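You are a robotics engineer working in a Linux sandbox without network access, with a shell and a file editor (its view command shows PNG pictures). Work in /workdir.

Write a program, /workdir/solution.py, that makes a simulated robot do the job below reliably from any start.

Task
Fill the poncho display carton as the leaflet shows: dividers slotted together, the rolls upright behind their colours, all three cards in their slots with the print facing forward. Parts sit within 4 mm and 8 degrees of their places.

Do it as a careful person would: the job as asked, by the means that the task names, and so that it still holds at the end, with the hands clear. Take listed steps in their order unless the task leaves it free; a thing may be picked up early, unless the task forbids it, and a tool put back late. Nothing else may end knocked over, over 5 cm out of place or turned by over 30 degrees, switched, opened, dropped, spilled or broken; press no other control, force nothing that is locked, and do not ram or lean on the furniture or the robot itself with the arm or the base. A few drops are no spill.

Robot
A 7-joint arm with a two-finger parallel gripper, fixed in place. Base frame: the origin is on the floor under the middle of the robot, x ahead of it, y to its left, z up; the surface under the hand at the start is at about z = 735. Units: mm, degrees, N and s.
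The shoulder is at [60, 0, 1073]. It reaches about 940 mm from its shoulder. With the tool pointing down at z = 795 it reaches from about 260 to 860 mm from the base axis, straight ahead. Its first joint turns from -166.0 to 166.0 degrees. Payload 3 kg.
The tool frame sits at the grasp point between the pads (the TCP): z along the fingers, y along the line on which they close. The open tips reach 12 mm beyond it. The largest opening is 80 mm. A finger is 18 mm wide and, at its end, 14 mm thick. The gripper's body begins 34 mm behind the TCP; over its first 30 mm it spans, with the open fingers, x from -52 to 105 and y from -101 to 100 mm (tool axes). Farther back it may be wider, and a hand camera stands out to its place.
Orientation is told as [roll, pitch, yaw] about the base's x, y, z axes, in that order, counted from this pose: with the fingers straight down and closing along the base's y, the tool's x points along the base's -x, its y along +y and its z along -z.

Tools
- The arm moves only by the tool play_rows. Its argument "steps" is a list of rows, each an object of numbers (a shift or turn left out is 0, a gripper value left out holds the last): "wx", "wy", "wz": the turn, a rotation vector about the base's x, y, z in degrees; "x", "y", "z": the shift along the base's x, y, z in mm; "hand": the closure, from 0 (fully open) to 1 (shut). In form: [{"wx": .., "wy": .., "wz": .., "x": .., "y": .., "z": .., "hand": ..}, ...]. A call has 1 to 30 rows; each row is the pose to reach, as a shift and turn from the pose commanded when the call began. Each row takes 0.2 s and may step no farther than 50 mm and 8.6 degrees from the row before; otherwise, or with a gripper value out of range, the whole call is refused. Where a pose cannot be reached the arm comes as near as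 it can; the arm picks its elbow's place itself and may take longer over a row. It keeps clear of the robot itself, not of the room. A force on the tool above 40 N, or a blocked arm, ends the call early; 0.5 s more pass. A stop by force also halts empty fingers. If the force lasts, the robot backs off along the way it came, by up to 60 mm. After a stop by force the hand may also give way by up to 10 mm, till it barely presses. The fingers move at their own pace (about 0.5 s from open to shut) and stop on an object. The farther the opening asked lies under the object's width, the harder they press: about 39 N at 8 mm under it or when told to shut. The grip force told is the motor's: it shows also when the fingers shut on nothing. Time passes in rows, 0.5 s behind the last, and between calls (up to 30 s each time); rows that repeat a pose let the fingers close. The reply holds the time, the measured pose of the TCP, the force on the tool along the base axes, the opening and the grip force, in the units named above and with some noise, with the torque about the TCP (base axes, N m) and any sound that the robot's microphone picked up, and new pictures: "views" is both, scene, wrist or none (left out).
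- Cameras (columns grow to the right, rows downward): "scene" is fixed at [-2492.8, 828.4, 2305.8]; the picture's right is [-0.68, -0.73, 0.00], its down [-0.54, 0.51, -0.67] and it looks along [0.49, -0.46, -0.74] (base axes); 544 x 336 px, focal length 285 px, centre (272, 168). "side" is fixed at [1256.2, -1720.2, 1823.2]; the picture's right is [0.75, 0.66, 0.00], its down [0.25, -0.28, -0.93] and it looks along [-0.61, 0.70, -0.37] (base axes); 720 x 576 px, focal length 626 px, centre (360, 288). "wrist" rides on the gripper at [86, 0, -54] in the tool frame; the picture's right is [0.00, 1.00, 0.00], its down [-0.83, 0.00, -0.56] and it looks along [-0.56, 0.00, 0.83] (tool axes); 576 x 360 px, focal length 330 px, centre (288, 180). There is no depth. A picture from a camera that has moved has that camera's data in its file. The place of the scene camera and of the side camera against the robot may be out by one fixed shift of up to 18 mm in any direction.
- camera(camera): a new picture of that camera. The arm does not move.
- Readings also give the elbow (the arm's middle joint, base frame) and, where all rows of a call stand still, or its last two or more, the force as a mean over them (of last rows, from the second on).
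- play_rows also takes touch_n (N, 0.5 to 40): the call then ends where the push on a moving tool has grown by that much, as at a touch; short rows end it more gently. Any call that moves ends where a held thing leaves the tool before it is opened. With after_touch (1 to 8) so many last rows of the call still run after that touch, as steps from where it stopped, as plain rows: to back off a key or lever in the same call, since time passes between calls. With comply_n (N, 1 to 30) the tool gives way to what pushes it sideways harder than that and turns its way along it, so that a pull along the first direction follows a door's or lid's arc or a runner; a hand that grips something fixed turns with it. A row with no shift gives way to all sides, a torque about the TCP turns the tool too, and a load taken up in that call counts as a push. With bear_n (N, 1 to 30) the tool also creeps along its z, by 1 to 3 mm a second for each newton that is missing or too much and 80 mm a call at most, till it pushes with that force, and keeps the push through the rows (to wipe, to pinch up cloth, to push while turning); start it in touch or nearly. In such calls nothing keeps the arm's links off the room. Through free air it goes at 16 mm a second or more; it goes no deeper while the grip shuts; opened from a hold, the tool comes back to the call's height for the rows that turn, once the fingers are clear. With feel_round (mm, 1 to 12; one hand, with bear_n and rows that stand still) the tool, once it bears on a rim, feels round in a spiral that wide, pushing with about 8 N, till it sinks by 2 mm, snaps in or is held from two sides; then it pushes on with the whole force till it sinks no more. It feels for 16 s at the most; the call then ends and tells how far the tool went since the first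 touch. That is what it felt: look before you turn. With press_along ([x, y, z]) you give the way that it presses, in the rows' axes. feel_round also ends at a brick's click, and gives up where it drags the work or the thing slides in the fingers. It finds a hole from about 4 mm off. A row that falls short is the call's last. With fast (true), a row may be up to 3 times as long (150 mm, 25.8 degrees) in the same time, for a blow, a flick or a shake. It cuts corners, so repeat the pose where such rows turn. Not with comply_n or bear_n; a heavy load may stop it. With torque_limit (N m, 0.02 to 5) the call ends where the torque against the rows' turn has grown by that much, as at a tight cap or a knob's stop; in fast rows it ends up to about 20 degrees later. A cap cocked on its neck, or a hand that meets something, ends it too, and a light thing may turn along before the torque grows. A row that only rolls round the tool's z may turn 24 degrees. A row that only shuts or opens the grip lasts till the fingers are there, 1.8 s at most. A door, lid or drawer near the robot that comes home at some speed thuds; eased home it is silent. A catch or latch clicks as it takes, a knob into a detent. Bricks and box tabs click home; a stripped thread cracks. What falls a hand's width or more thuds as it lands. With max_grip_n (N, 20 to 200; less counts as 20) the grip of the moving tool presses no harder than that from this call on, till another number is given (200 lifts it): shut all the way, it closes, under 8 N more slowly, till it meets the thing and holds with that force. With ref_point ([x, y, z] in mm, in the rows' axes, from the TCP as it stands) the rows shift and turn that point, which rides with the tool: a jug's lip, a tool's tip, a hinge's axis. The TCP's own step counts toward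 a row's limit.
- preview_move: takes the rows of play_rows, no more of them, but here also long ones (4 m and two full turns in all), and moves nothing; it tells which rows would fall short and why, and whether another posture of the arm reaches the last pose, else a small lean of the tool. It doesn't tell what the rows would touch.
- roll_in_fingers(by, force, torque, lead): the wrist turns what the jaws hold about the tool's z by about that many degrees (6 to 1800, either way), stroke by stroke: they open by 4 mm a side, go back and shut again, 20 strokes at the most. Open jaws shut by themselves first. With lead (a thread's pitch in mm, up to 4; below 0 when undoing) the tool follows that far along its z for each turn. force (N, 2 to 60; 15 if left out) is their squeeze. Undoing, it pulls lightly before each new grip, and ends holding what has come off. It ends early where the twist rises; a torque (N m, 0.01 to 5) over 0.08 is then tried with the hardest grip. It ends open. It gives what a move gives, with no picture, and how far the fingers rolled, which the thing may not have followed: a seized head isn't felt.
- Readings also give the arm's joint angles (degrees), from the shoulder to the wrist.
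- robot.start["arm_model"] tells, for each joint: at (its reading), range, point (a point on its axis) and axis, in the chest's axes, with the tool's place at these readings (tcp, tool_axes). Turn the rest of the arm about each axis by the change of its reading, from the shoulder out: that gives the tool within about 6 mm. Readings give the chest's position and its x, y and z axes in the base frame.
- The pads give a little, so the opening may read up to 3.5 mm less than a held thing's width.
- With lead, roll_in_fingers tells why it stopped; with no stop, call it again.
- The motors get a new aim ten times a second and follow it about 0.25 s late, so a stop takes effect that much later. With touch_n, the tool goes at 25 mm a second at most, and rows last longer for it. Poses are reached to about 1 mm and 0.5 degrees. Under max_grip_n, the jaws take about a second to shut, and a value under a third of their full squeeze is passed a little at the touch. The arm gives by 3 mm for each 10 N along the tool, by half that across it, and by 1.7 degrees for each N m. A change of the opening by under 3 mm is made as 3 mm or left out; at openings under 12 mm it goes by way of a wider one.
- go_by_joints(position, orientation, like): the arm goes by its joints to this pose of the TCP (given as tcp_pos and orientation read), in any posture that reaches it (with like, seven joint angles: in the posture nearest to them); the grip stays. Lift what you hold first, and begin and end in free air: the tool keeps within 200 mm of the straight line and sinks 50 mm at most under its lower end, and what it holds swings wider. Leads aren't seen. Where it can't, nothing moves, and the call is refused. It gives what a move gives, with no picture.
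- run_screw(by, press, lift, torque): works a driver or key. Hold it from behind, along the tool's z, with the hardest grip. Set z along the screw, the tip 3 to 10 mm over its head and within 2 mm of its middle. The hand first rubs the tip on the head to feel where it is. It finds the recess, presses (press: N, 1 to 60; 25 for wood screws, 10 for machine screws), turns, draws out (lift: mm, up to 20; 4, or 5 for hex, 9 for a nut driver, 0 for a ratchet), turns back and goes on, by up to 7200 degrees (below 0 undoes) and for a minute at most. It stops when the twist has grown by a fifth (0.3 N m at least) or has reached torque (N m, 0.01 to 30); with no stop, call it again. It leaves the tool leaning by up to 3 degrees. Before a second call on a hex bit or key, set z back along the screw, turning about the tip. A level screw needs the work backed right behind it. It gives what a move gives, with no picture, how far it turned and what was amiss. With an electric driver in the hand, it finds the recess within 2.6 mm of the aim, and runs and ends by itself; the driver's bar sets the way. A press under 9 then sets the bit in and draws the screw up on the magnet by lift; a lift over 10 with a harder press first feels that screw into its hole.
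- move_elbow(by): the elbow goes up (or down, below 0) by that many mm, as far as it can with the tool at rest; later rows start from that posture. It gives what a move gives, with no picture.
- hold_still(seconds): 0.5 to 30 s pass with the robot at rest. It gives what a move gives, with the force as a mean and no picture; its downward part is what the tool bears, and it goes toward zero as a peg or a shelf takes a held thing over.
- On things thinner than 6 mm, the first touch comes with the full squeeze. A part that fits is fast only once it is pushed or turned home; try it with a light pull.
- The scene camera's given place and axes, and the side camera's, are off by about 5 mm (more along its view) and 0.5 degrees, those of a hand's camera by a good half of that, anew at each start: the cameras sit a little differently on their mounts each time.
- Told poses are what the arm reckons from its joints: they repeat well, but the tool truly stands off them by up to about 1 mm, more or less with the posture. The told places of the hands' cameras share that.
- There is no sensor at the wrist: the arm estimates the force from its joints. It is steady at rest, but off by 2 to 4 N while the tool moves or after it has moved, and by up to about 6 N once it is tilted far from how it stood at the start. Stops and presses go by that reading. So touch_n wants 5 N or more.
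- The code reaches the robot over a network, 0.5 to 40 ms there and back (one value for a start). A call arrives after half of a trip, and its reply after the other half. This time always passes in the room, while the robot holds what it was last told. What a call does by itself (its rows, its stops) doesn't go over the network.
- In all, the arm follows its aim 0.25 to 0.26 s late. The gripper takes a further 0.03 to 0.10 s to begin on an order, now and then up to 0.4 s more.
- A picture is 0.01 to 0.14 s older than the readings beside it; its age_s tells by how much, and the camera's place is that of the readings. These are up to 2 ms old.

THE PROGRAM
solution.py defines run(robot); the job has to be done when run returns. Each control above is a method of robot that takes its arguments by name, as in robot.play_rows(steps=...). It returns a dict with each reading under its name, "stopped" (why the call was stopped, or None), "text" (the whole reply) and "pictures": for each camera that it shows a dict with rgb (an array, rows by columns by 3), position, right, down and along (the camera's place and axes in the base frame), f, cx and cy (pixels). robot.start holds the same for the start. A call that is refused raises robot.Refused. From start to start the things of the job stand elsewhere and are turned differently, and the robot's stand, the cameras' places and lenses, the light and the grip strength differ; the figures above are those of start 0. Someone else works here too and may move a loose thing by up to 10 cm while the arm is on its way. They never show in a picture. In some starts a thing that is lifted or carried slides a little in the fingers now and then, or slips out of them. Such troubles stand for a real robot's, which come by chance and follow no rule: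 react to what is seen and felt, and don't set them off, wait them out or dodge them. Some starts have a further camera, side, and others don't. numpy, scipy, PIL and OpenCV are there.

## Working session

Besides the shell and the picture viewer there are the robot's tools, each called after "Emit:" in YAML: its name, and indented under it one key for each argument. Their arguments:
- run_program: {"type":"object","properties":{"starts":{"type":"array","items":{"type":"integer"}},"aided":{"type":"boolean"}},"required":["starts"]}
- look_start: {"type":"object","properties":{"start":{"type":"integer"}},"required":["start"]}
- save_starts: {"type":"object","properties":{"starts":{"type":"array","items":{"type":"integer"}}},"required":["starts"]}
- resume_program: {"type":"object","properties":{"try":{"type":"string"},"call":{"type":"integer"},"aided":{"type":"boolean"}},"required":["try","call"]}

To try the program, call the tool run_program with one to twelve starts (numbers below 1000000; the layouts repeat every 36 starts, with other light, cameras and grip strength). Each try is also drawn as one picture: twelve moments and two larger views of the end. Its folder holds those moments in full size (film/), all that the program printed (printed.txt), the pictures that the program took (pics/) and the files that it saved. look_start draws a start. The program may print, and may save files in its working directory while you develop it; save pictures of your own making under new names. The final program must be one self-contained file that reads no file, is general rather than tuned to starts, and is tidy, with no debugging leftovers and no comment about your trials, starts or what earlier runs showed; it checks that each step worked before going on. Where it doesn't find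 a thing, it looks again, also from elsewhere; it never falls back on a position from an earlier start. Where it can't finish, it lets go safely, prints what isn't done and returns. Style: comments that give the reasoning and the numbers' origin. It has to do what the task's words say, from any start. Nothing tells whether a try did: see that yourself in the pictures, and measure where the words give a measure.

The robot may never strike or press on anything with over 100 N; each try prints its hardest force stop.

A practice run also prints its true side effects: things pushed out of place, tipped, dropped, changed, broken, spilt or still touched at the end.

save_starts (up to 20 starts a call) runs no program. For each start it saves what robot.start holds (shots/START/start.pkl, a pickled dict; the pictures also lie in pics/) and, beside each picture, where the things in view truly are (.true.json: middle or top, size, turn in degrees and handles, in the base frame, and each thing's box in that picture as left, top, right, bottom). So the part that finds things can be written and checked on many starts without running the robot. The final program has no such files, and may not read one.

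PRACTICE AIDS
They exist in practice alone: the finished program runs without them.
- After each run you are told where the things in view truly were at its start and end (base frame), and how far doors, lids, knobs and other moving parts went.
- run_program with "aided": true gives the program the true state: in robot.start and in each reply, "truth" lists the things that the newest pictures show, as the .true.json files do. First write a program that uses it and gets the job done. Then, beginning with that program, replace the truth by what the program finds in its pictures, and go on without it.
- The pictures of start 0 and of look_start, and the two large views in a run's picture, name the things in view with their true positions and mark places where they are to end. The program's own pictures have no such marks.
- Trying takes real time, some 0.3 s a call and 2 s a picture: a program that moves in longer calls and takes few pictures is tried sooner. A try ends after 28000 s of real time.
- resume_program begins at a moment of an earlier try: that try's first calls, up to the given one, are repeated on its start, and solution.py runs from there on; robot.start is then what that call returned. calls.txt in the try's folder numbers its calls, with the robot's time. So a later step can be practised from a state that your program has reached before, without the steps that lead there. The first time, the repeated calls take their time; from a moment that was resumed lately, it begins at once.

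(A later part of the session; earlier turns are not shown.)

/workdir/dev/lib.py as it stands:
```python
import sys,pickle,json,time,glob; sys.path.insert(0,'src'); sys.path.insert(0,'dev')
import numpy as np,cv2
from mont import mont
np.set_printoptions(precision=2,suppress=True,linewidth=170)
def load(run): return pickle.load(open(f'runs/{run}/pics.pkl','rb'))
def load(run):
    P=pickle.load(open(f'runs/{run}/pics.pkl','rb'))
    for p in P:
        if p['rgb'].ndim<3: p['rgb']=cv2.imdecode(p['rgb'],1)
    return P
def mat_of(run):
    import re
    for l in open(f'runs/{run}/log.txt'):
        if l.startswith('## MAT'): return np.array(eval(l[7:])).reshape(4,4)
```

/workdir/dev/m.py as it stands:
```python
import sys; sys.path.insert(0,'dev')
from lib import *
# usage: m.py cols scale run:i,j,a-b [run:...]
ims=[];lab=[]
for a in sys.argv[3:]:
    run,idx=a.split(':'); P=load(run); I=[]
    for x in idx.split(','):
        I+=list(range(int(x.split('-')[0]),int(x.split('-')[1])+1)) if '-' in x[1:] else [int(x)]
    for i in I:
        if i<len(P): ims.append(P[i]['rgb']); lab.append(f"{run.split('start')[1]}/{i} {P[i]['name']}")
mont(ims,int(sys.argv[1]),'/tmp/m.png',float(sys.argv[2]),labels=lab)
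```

Emit:
run_program:
  starts: [154,155,156,168,169,170,171,206]
  aided: true

```text
start 154: the program ran to its end; ended at 854 s after 453 calls; force stops 0; side effects: none; picture: runs/037_start154/film.png
truly, at the start (base frame, mm): long divider middle [202.0, 590.0, 774.0], turned -45.0 degrees; long divider middle [232.0, 621.0, 774.0], turned -45.0 degrees; short divider middle [262.0, 651.0, 774.0], turned -45.0 degrees; short divider middle [293.0, 682.0, 774.0], turned -45.0 degrees; short divider middle [323.0, 712.0, 774.0], turned -45.0 degrees; yellow poncho roll middle [655.0, 154.0, 796.0], turned -36.0 degrees; yellow poncho roll middle [713.0, 328.0, 796.0], turned -51.0 degrees; yellow poncho roll middle [539.0, 270.0, 796.0], turned -70.0 degrees; red poncho roll middle [713.0, 212.0, 796.0], turned -35.0 degrees; red poncho roll middle [771.0, 386.0, 796.0], turned -50.0 degrees; red poncho roll middle [597.0, 328.0, 796.0], turned -69.0 degrees; blue poncho roll middle [760.0, 278.0, 796.0], turned -64.0 degrees; blue poncho roll middle [597.0, 212.0, 796.0], turned -53.0 degrees; blue poncho roll middle [655.0, 386.0, 796.0], turned -68.0 degrees; green poncho roll middle [829.0, 328.0, 796.0], turned -33.0 degrees; green poncho roll middle [655.0, 270.0, 796.0], turned -52.0 degrees
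truly, at the end (base frame, mm): long divider middle [525.0, 522.0, 778.0], turned -45.0 degrees; long divider middle [487.0, 485.0, 778.0], turned -45.0 degrees; short divider middle [469.0, 541.0, 778.0], turned -135.0 degrees; short divider middle [506.0, 503.0, 778.0], turned -135.0 degrees; short divider middle [543.0, 467.0, 778.0], turned -135.0 degrees; yellow poncho roll middle [449.0, 560.0, 800.0], turned -35.0 degrees; yellow poncho roll middle [413.0, 521.0, 800.0], turned -51.0 degrees; yellow poncho roll middle [488.0, 597.0, 800.0], turned -70.0 degrees; red poncho roll middle [487.0, 522.0, 800.0], turned -34.0 degrees; red poncho roll middle [450.0, 484.0, 800.0], turned -50.0 degrees; red poncho roll middle [524.0, 560.0, 800.0], turned -69.0 degrees; blue poncho roll middle [487.0, 447.0, 800.0], turned -64.0 degrees; blue poncho roll middle [563.0, 523.0, 800.0], turned -53.0 degrees; blue poncho roll middle [525.0, 485.0, 800.0], turned -68.0 degrees; green poncho roll middle [525.0, 410.0, 800.0], turned -34.0 degrees; green poncho roll middle [600.0, 486.0, 800.0], turned -52.0 degrees
The carton is filled.

start 155: the program ran to its end; ended at 1629 s after 746 calls; force stops 0; side effects: none; picture: runs/037_start155/film.png
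truly, at the start (base frame, mm): long divider middle [166.0, 555.0, 774.0], turned -45.0 degrees; long divider middle [197.0, 585.0, 774.0], turned -45.0 degrees; short divider middle [227.0, 616.0, 774.0], turned -45.0 degrees; short divider middle [257.0, 646.0, 774.0], turned -45.0 degrees; short divider middle [288.0, 677.0, 774.0], turned -45.0 degrees; yellow poncho roll middle [619.0, 119.0, 796.0], turned -36.0 degrees; yellow poncho roll middle [677.0, 293.0, 796.0], turned -51.0 degrees; yellow poncho roll middle [503.0, 235.0, 796.0], turned -70.0 degrees; red poncho roll middle [677.0, 177.0, 796.0], turned -35.0 degrees; red poncho roll middle [735.0, 351.0, 796.0], turned -50.0 degrees; red poncho roll middle [561.0, 293.0, 796.0], turned -69.0 degrees; blue poncho roll middle [735.0, 235.0, 796.0], turned -34.0 degrees; blue poncho roll middle [561.0, 177.0, 796.0], turned -53.0 degrees; blue poncho roll middle [619.0, 351.0, 796.0], turned -68.0 degrees; green poncho roll middle [776.0, 292.0, 796.0], turned 28.0 degrees; green poncho roll middle [619.0, 235.0, 796.0], turned -52.0 degrees
truly, at the end (base frame, mm): long divider middle [490.0, 486.0, 778.0], turned -45.0 degrees; long divider middle [452.0, 449.0, 778.0], turned -45.0 degrees; short divider middle [434.0, 506.0, 778.0], turned -136.0 degrees; short divider middle [471.0, 468.0, 778.0], turned -135.0 degrees; short divider middle [508.0, 430.0, 778.0], turned -135.0 degrees; yellow poncho roll middle [415.0, 525.0, 800.0], turned -36.0 degrees; yellow poncho roll middle [377.0, 488.0, 800.0], turned -52.0 degrees; yellow poncho roll middle [453.0, 562.0, 800.0], turned -71.0 degrees; red poncho roll middle [453.0, 487.0, 800.0], turned -35.0 degrees; red poncho roll middle [414.0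, 450.0, 800.0], turned -50.0 degrees; red poncho roll middle [490.0, 525.0, 800.0], turned -70.0 degrees; blue poncho roll middle [451.0, 412.0, 800.0], turned -35.0 degrees; blue poncho roll middle [527.0, 487.0, 800.0], turned -56.0 degrees; blue poncho roll middle [489.0, 448.0, 800.0], turned -68.0 degrees; green poncho roll middle [489.0, 375.0, 800.0], turned 28.0 degrees; green poncho roll middle [565.0, 449.0, 800.0], turned -53.0 degrees
The carton is filled.

start 156: the program ran to its end; ended at 807 s after 429 calls; force stops 0; side effects: none; picture: runs/037_start156/film.png
truly, at the start (base frame, mm): long divider middle [-11.0, 590.0, 774.0], turned -45.0 degrees; long divider middle [20.0, 621.0, 774.0], turned -45.0 degrees; short divider middle [50.0, 651.0, 774.0], turned -45.0 degrees; short divider middle [81.0, 682.0, 774.0], turned -45.0 degrees; short divider middle [111.0, 712.0, 774.0], turned -45.0 degrees; yellow poncho roll middle [443.0, 154.0, 796.0], turned -36.0 degrees; yellow poncho roll middle [501.0, 328.0, 796.0], turned -51.0 degrees; yellow poncho roll middle [323.0, 291.0, 796.0], turned -38.0 degrees; red poncho roll middle [506.0, 204.0, 796.0], turned -152.0 degrees; red poncho roll middle [559.0, 386.0, 796.0], turned -50.0 degrees; red poncho roll middle [397.0, 329.0, 796.0], turned 32.0 degrees; blue poncho roll middle [559.0, 270.0, 796.0], turned -34.0 degrees; blue poncho roll middle [397.0, 209.0, 796.0], turned 143.0 degrees; blue poncho roll middle [443.0, 386.0, 796.0], turned -68.0 degrees; green poncho roll middle [617.0, 328.0, 796.0], turned -33.0 degrees; green poncho roll middle [443.0, 270.0, 796.0], turned -52.0 degrees
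truly, at the end (base frame, mm): long divider middle [311.0, 523.0, 778.0], turned -45.0 degrees; long divider middle [273.0, 486.0, 778.0], turned -45.0 degrees; short divider middle [255.0, 542.0, 778.0], turned -136.0 degrees; short divider middle [292.0, 505.0, 778.0], turned -135.0 degrees; short divider middle [329.0, 467.0, 778.0], turned -135.0 degrees; yellow poncho roll middle [236.0, 561.0, 800.0], turned -36.0 degrees; yellow poncho roll middle [199.0, 523.0, 800.0], turned -51.0 degrees; yellow poncho roll middle [274.0, 597.0, 800.0], turned -38.0 degrees; red poncho roll middle [274.0, 523.0, 800.0], turned -152.0 degrees; red poncho roll middle [236.0, 486.0, 800.0], turned -50.0 degrees; red poncho roll middle [312.0, 561.0, 800.0], turned 32.0 degrees; blue poncho roll middle [274.0, 448.0, 800.0], turned -34.0 degrees; blue poncho roll middle [350.0, 523.0, 800.0], turned 143.0 degrees; blue poncho roll middle [312.0, 485.0, 800.0], turned -68.0 degrees; green poncho roll middle [311.0, 409.0, 800.0], turned -33.0 degrees; green poncho roll middle [386.0, 485.0, 800.0], turned -52.0 degrees
The carton is filled.

start 168: the program ran to its end; ended at 809 s after 437 calls; force stops 0; side effects: none; picture: runs/037_start168/film.png
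truly, at the start (base frame, mm): long divider middle [95.0, 626.0, 774.0], turned -45.0 degrees; long divider middle [126.0, 656.0, 774.0], turned -45.0 degrees; short divider middle [156.0, 687.0, 774.0], turned -45.0 degrees; short divider middle [187.0, 717.0, 774.0], turned -45.0 degrees; short divider middle [217.0, 747.0, 774.0], turned -45.0 degrees; yellow poncho roll middle [549.0, 190.0, 796.0], turned -36.0 degrees; yellow poncho roll middle [607.0, 363.0, 796.0], turned -51.0 degrees; yellow poncho roll middle [433.0, 305.0, 796.0], turned -70.0 degrees; red poncho roll middle [607.0, 247.0, 796.0], turned -35.0 degrees; red poncho roll middle [665.0, 421.0, 796.0], turned -50.0 degrees; red poncho roll middle [491.0, 363.0, 796.0], turned -69.0 degrees; blue poncho roll middle [665.0, 305.0, 796.0], turned -34.0 degrees; blue poncho roll middle [491.0, 247.0, 796.0], turned -53.0 degrees; blue poncho roll middle [534.0, 426.0, 796.0], turned 10.0 degrees; green poncho roll middle [723.0, 363.0, 796.0], turned -33.0 degrees; green poncho roll middle [549.0, 305.0, 796.0], turned -52.0 degrees
truly, at the end (base frame, mm): long divider middle [419.0, 559.0, 778.0], turned -45.0 degrees; long divider middle [382.0, 522.0, 778.0], turned -45.0 degrees; short divider middle [364.0, 578.0, 778.0], turned -135.0 degrees; short divider middle [401.0, 540.0, 778.0], turned -135.0 degrees; short divider middle [438.0, 503.0, 778.0], turned -135.0 degrees; yellow poncho roll middle [344.0, 596.0, 800.0], turned -36.0 degrees; yellow poncho roll middle [307.0, 559.0, 800.0], turned -51.0 degrees; yellow poncho roll middle [383.0, 634.0, 800.0], turned -70.0 degrees; red poncho roll middle [381.0, 559.0, 800.0], turned -35.0 degrees; red poncho roll middle [346.0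, 521.0, 800.0], turned -50.0 degrees; red poncho roll middle [420.0, 597.0, 800.0], turned -69.0 degrees; blue poncho roll middle [382.0, 483.0, 800.0], turned -34.0 degrees; blue poncho roll middle [456.0, 560.0, 800.0], turned -53.0 degrees; blue poncho roll middle [419.0, 522.0, 800.0], turned 10.0 degrees; green poncho roll middle [420.0, 446.0, 800.0], turned -33.0 degrees; green poncho roll middle [495.0, 521.0, 800.0], turned -52.0 degrees
The carton is filled.

start 169: the program ran to its end; ended at 992 s after 519 calls; force stops 1, the hardest at 252 N; side effects: poncho carton tipped; poncho yellow0 on the floor; poncho yellow2 on the floor; poncho red0 on the floor; poncho red1 on the floor; poncho red2 on the floor; picture: runs/037_start169/film.png
truly, at the start (base frame, mm): long divider middle [202.0, 590.0, 774.0], turned -45.0 degrees; long divider middle [232.0, 621.0, 774.0], turned -45.0 degrees; short divider middle [262.0, 651.0, 774.0], turned -45.0 degrees; short divider middle [293.0, 682.0, 774.0], turned -45.0 degrees; short divider middle [323.0, 712.0, 774.0], turned -45.0 degrees; yellow poncho roll middle [655.0, 154.0, 796.0], turned -36.0 degrees; yellow poncho roll middle [713.0, 328.0, 796.0], turned -51.0 degrees; yellow poncho roll middle [540.0, 288.0, 796.0], turned -52.0 degrees; red poncho roll middle [713.0, 212.0, 796.0], turned -35.0 degrees; red poncho roll middle [771.0, 386.0, 796.0], turned -50.0 degrees; red poncho roll middle [597.0, 328.0, 796.0], turned -69.0 degrees; blue poncho roll middle [771.0, 270.0, 796.0], turned -34.0 degrees; blue poncho roll middle [597.0, 212.0, 796.0], turned -53.0 degrees; blue poncho roll middle [655.0, 386.0, 796.0], turned -68.0 degrees; green poncho roll middle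 [829.0, 328.0, 796.0], turned -33.0 degrees; green poncho roll middle [655.0, 270.0, 796.0], turned -52.0 degrees
truly, at the end (base frame, mm): long divider middle [977.0, 184.0, 763.0], turned -127.0 degrees; long divider middle [1019.0, 152.0, 762.0], turned -127.0 degrees; short divider middle [1029.0, 210.0, 763.0], turned -37.0 degrees; short divider middle [998.0, 167.0, 763.0], turned -37.0 degrees; short divider middle [433.0, 705.0, 759.0], turned -31.0 degrees; yellow poncho roll middle [2488.0, -1862.0, 23.0], turned -96.0 degrees; yellow poncho roll middle [1108.0, 332.0, 758.0], turned 161.0 degrees; yellow poncho roll middle [1145.0, -662.0, 23.0], turned 87.0 degrees; red poncho roll middle [-265.0, -721.0, 23.0], turned 19.0 degrees; red poncho roll middle [1368.0, 95.0, 22.0], turned -11.0 degrees; red poncho roll middle [1363.0, -25.0, 23.0], turned 60.0 degrees; blue poncho roll middle [1250.0, -726.0, 23.0], turned 46.0 degrees; blue poncho roll middle [1473.0, -184.0, 23.0], turned 153.0 degrees; blue poncho roll middle [-446.0, -867.0, 23.0], turned -150.0 degrees; green poncho roll middle [1554.0, -207.0, 23.0], turned -14.0 degrees; green poncho roll middle [955.0, 69.0, 22.0], turned 98.0 degrees
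Stopped: the carton was not found.
Not done: right short divider, back yellow roll, middle yellow roll, front yellow roll, back red roll, middle red roll, front red roll, back blue roll, middle blue roll, front blue roll, back green roll, middle green roll, front green roll, header card, ONE SIZE card, NEW card.

start 170: the program ran to its end; ended at 793 s after 429 calls; force stops 0; side effects: none; picture: runs/037_start170/film.png
truly, at the start (base frame, mm): long divider middle [95.0, 484.0, 774.0], turned -45.0 degrees; long divider middle [126.0, 515.0, 774.0], turned -45.0 degrees; short divider middle [156.0, 545.0, 774.0], turned -45.0 degrees; short divider middle [187.0, 576.0, 774.0], turned -45.0 degrees; short divider middle [217.0, 606.0, 774.0], turned -45.0 degrees; yellow poncho roll middle [549.0, 48.0, 796.0], turned -36.0 degrees; yellow poncho roll middle [607.0, 222.0, 796.0], turned -51.0 degrees; yellow poncho roll middle [433.0, 164.0, 796.0], turned -70.0 degrees; red poncho roll middle [607.0, 106.0, 796.0], turned -35.0 degrees; red poncho roll middle [681.0, 281.0, 796.0], turned -52.0 degrees; red poncho roll middle [491.0, 222.0, 796.0], turned -69.0 degrees; blue poncho roll middle [665.0, 164.0, 796.0], turned -34.0 degrees; blue poncho roll middle [491.0, 106.0, 796.0], turned -53.0 degrees; blue poncho roll middle [549.0, 280.0, 796.0], turned -68.0 degrees; green poncho roll middle [723.0, 222.0, 796.0], turned -33.0 degrees; green poncho roll middle [549.0, 164.0, 796.0], turned -52.0 degrees
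truly, at the end (base frame, mm): long divider middle [421.0, 417.0, 778.0], turned -45.0 degrees; long divider middle [384.0, 379.0, 778.0], turned -45.0 degrees; short divider middle [365.0, 436.0, 778.0], turned -135.0 degrees; short divider middle [402.0, 398.0, 778.0], turned -135.0 degrees; short divider middle [440.0, 360.0, 778.0], turned -135.0 degrees; yellow poncho roll middle [347.0, 454.0, 800.0], turned -36.0 degrees; yellow poncho roll middle [309.0, 417.0, 800.0], turned -51.0 degrees; yellow poncho roll middle [384.0, 492.0, 800.0], turned -70.0 degrees; red poncho roll middle [384.0, 417.0, 800.0], turned -35.0 degrees; red poncho roll middle [346.0, 380.0, 800.0], turned -52.0 degrees; red poncho roll middle [422.0, 454.0, 800.0], turned -69.0 degrees; blue poncho roll middle [384.0, 342.0, 800.0], turned -34.0 degrees; blue poncho roll middle [459.0, 417.0, 800.0], turned -53.0 degrees; blue poncho roll middle [421.0, 380.0, 800.0], turned -68.0 degrees; green poncho roll middle [421.0, 305.0, 800.0], turned -33.0 degrees; green poncho roll middle [497.0, 380.0, 800.0], turned -52.0 degrees
The carton is filled.

start 171: the program ran to its end; ended at 770 s after 413 calls; force stops 0; side effects: none; picture: runs/037_start171/film.png
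truly, at the start (base frame, mm): long divider middle [95.0, 555.0, 774.0], turned -45.0 degrees; long divider middle [126.0, 585.0, 774.0], turned -45.0 degrees; short divider middle [156.0, 616.0, 774.0], turned -45.0 degrees; short divider middle [187.0, 646.0, 774.0], turned -45.0 degrees; short divider middle [217.0, 677.0, 774.0], turned -45.0 degrees; yellow poncho roll middle [549.0, 119.0, 796.0], turned -36.0 degrees; yellow poncho roll middle [607.0, 293.0, 796.0], turned -51.0 degrees; yellow poncho roll middle [433.0, 235.0, 796.0], turned -70.0 degrees; red poncho roll middle [607.0, 177.0, 796.0], turned -35.0 degrees; red poncho roll middle [665.0, 351.0, 796.0], turned -50.0 degrees; red poncho roll middle [491.0, 293.0, 796.0], turned -69.0 degrees; blue poncho roll middle [665.0, 235.0, 796.0], turned -34.0 degrees; blue poncho roll middle [491.0, 177.0, 796.0], turned -53.0 degrees; blue poncho roll middle [549.0, 351.0, 796.0], turned -68.0 degrees; green poncho roll middle [723.0, 293.0, 796.0], turned -33.0 degrees; green poncho roll middle [549.0, 235.0, 796.0], turned -52.0 degrees
truly, at the end (base frame, mm): long divider middle [417.0, 488.0, 778.0], turned -45.0 degrees; long divider middle [380.0, 450.0, 778.0], turned -45.0 degrees; short divider middle [361.0, 506.0, 778.0], turned -134.0 degrees; short divider middle [398.0, 469.0, 778.0], turned -135.0 degrees; short divider middle [436.0, 432.0, 778.0], turned -135.0 degrees; yellow poncho roll middle [341.0, 524.0, 800.0], turned -36.0 degrees; yellow poncho roll middle [304.0, 488.0, 800.0], turned -51.0 degrees; yellow poncho roll middle [379.0, 562.0, 800.0], turned -69.0 degrees; red poncho roll middle [379.0, 488.0, 800.0], turned -34.0 degrees; red poncho roll middle [342.0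, 450.0, 800.0], turned -50.0 degrees; red poncho roll middle [417.0, 525.0, 800.0], turned -69.0 degrees; blue poncho roll middle [381.0, 412.0, 800.0], turned -33.0 degrees; blue poncho roll middle [454.0, 488.0, 800.0], turned -53.0 degrees; blue poncho roll middle [417.0, 450.0, 800.0], turned -68.0 degrees; green poncho roll middle [418.0, 376.0, 800.0], turned -33.0 degrees; green poncho roll middle [493.0, 451.0, 800.0], turned -52.0 degrees
The carton is filled.

start 206: the program ran to its end; ended at 775 s after 415 calls; force stops 0; side effects: none; picture: runs/037_start206/film.png
truly, at the start (base frame, mm): long divider middle [95.0, 484.0, 774.0], turned -45.0 degrees; long divider middle [126.0, 515.0, 774.0], turned -45.0 degrees; short divider middle [156.0, 545.0, 774.0], turned -45.0 degrees; short divider middle [187.0, 576.0, 774.0], turned -45.0 degrees; short divider middle [217.0, 606.0, 774.0], turned -45.0 degrees; yellow poncho roll middle [549.0, 48.0, 796.0], turned -36.0 degrees; yellow poncho roll middle [607.0, 222.0, 796.0], turned -51.0 degrees; yellow poncho roll middle [433.0, 164.0, 796.0], turned -70.0 degrees; red poncho roll middle [607.0, 106.0, 796.0], turned -35.0 degrees; red poncho roll middle [681.0, 281.0, 796.0], turned -52.0 degrees; red poncho roll middle [491.0, 222.0, 796.0], turned -69.0 degrees; blue poncho roll middle [665.0, 164.0, 796.0], turned -34.0 degrees; blue poncho roll middle [491.0, 106.0, 796.0], turned -53.0 degrees; blue poncho roll middle [549.0, 280.0, 796.0], turned -68.0 degrees; green poncho roll middle [723.0, 222.0, 796.0], turned -33.0 degrees; green poncho roll middle [549.0, 164.0, 796.0], turned -52.0 degrees
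truly, at the end (base frame, mm): long divider middle [419.0, 415.0, 778.0], turned -45.0 degrees; long divider middle [382.0, 378.0, 778.0], turned -45.0 degrees; short divider middle [363.0, 433.0, 778.0], turned -135.0 degrees; short divider middle [401.0, 397.0, 778.0], turned -135.0 degrees; short divider middle [438.0, 360.0, 778.0], turned -135.0 degrees; yellow poncho roll middle [344.0, 453.0, 800.0], turned -36.0 degrees; yellow poncho roll middle [307.0, 416.0, 800.0], turned -51.0 degrees; yellow poncho roll middle [382.0, 491.0, 800.0], turned -70.0 degrees; red poncho roll middle [381.0, 416.0, 800.0], turned -35.0 degrees; red poncho roll middle [344.0, 378.0, 800.0], turned -52.0 degrees; red poncho roll middle [419.0, 454.0, 800.0], turned -69.0 degrees; blue poncho roll middle [382.0, 340.0, 800.0], turned -34.0 degrees; blue poncho roll middle [456.0, 416.0, 800.0], turned -53.0 degrees; blue poncho roll middle [419.0, 379.0, 800.0], turned -68.0 degrees; green poncho roll middle [419.0, 303.0, 800.0], turned -33.0 degrees; green poncho roll middle [494.0, 378.0, 800.0], turned -52.0 degrees
The carton is filled.
```

```bash
cd /workdir; python3 dev/rec.py 037 | sed 's/|[-.,0-9]*)/)/g' | cut -c1-1500; grep -n "STOP" runs/037_start169/log.txt | grep -v touch | cut -c1-330
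```

```text
037_start154 453 =bl-0 =fl-0 =ls-1 =ms-0 =rs-0 . . . . . set down -0.86 . . . . . . set down 0.27 . =hc1 =OS17 =Nc22
037_start155 746 =bl-0 =fl-0 =ls-0 =ms-0 =rs-0 . . . . . . <241 ['look_at', 'go'] stopped in row 1: the held thing left the tool; th> T@241[it slipped out of the fingers] . . . . . . =hc1 t0.0:0 t-0.6:0 =OS17 <417 ['look_at', 'go'] stopped in row 4: the held thing left the tool; th> T@417[it slipped out of the fingers] F67(102,328,11|0,-1,0)0.77 F72(102,328,11|0,-1,0)0.87 P@451(-55,-15) short(37,10,2) F79(85,326,11|0,1,0)0.82 P@477(-53,-14) F86(64,289,9|.8,-.5,-.2)0.82 P@503(-26,15) short(19,-11,2) F93(64,291,10|.8,-.5,-.2)0.80 P@529(-9,-15) F100(53,276,7|.9,-.2,-.3)0.77 P@554(-31,0) F107(33,279,9|.9,-.3,-.3)0.75 P@579(-0,-57) F114(34,229,9|-.9,0,.4)0.65 P@604(-0,-55) F121(33,179,9|-.9,0,.3)0.84 P@630(-54,15) F128(4,202,26|0,.1,1)0.75 R@656(w0 o16 g14,58 b93 z-.2,-.1,-1) L-1 L-1 S0:1 F135(-112,275,34|0,1,0)0.58 =Nc18
037_start156 429 =bl-0 =fl0 =ls-0 =ms-0 =rs-0 . . . . . . . . . . . . t0.0:-0 t-0.6:-8 =hc28 MISSED L0 L0 =hc1 =OS18 =Nc18
037_start168 437 =bl0 =fl-0 =ls-0 =ms-0 =rs18 . . . . . . . . . . . . t0.0:0 t-0.6:-0 t0.6:-0 t0.0:-0 t-1.2:-0 t1.2:-1 t-0.6:-1 t0.6:-0 =hc-1 t0.0:1 =OS18 =Nc23
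037_start169 519 =bl-0 =fl-0 =ls0 =ms0 <122 ['look_at', 'go'] stopped in row 4: the held thing left the tool; th> T@122[it slipped out of the fingers] F29(28,277,10|0,-1,0)0.78 F34(28,277,10|0,-1,0)0.84 P@156(-0,-55) <163 ['push_sheet', 'push'] stopped in row 9: the force on the tool passed its> <164  heard: thud, thud, thud, thud> short(0,47,58) T@188[the carton was not found] T@212[the carton was not found] T@236[the carton was not found] T@260[the carton was not found] T@284[the carton was not found] T@308[the carton was not found] T@332[the carton was not found] T@356[the carton was not found] T@379[the carton was not found] T@402[the carton was not found] T@425[the carton was not found] T@448[the carton was not found] T@471[the carton was not found] T@494[the carton was not found] T@517[the carton was not found]
037_start170 429 =bl-0 =fl-0 =ls0 =ms0 =rs-0 . . . . . . . . . . . . =hc1 =OS18 t0.0:0 t-0.6:-0 t0.6:-1 t0.0:-1 t-1.2:-2 t1.2:-2 t-0.6:-2 t0.6:-2 =Nc20
037_start171 413 =bl-0 =fl-0 =ls-0 =ms-0 =rs-0 . . . . . . . . . . . . =hc1 t0.0:1 =OS17 =Nc17
037_start206 415 =bl-0 =fl-1 =ls-0 =ms10 =rs-0 . . . . . . . . . . . . =hc1 =OS18 =Nc17
148:122 t=260.2 fit_sheets/fit_sheet/insert_sheet/check_carton/look_at/go  p=[ -1.81 275.78 206.27] F=[0.5, 0.0, -1.4] w=0.0 g=26.9 q3=2.9 STOP: stopped in row 4: the held thing left the tool; the commanded pose is now the measured one
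```

View /workdir/runs/037_start169/film.png

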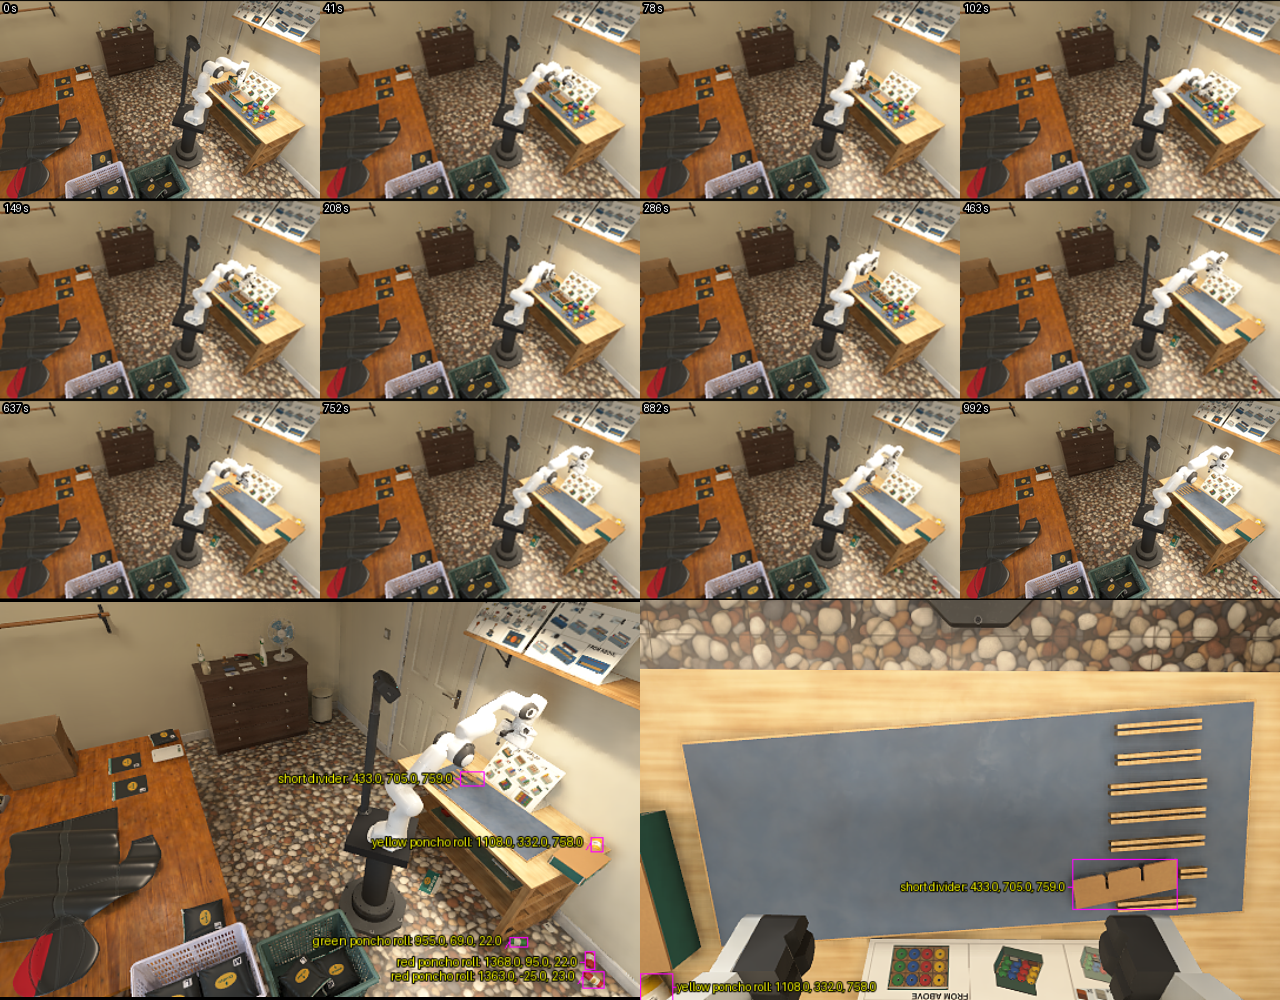

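```bash
cd /workdir; grep -n "^15[5-9] \|^16[0-6] \|## PUSH\|## FOUND" runs/037_start169/log.txt | cut -c1-420; python3 dev/m.py 3 1 037_start169:30,31,32,33,34,35
```

```text
179:## FOUND [ 28.03 276.57  10.07] [ 0.01 -1.   -0.  ] [-0.4  -0.   -0.91] 0.78
188:155 t=338.8 ts/restand/find_fallen_sheet/spot_sheet/views_round/go/swing  p=[ 54.28 237.28 280.27] F=[0.2, -0.5, -0.4] w=79.9 g=0.1 q3=3.1
189:156 t=339.8 sheets/restand/find_fallen_sheet/spot_sheet/views_round/look  p=[ 54.49 237.07 280.47] F=[-0.1, -0.5, -0.8] w=79.9 g=0.1 q3=3.0 PIC 34
190:## FOUND [ 28.01 276.7   10.27] [ 0. -1.  0.] [-0.4  -0.   -0.92] 0.84
192:## PUSH 9.40 -0.50 [ 43.13 372.74  21.57] [ 0.34 -0.   -0.94] [0. 1. 0.] [ -0.   -55.01   0.  ] [ -1.59 228.66] [ 0.05  1.   -0.  ]
193:157 t=373.5 fit_sheets/restand/push_sheet/push/set_jaws {'max_grip_n': 20} p=[ 54.49 237.07 280.57] F=[-0.1, -0.6, -0.8] w=0.0 g=20.0 q3=3.0
194:158 t=378.7 fit_sheets/restand/push_sheet/push/go/swing  p=[ 44.71 373.14 259.47] F=[-0.8, 0.4, -1.3] w=0.0 g=20.1 q3=-14.8
195:159 t=387.8 fit_sheets/restand/push_sheet/push/go {'touch_n': 15} p=[ 45.2  372.78  46.27] F=[-1.4, 0.7, -2.8] w=0.0 g=20.6 q3=-12.6
196:160 t=389.1 fit_sheets/restand/push_sheet/push {'touch_n': 10} p=[ 44.71 372.71  26.67] F=[-0.3, -1.2, -1.4] w=0.0 g=20.9 q3=-12.5
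197:161 t=391.0 fit_sheets/restand/push_sheet/push {'touch_n': 6} p=[ 44.92 372.78  17.87] F=[-2.6, -0.6, -1.2] w=0.0 g=20.0 q3=-12.4
198:## PUSHING False -3.20
199:162 t=391.8 fit_sheets/restand/push_sheet/push  p=[ 44.5  372.64  20.97] F=[-1.9, 0.1, -0.3] w=0.0 g=20.5 q3=-12.4
200:163 t=394.0 fit_sheets/restand/push_sheet/push {'touch_n': 7} p=[ 42.47 348.89  30.47] F=[0.4, 2.9, -0.8] w=0.0 g=0.0 q3=-12.5 STOP: stopped in row 9: the force on the tool passed its limit at 252 N (the readings are from after the stop); the commanded pose is now the measured one | heard: thud, thud
201:164 t=396.3 fit_sheets/restand/push_sheet/push {'touch_n': 6} p=[ 45.19 364.72  78.57] F=[0.9, 0.1, -2.2] w=0.0 g=0.0 q3=-10.5 | heard: thud, thud, thud, thud
202:## PUSHED [ 0.2  46.84 57.5 ]
203:165 t=397.9 fit_sheets/restand/push_sheet/push  p=[ 45.05 364.3  118.47] F=[-1.2, 0.9, -1.8] w=0.0 g=0.1 q3=-10.6
204:166 t=399.4 fit_sheets/restand/check_carton/look_at/go  p=[ 44.9  364.02 260.07] F=[0.2, 0.7, -0.9] w=0.0 g=0.1 q3=-10.3
```

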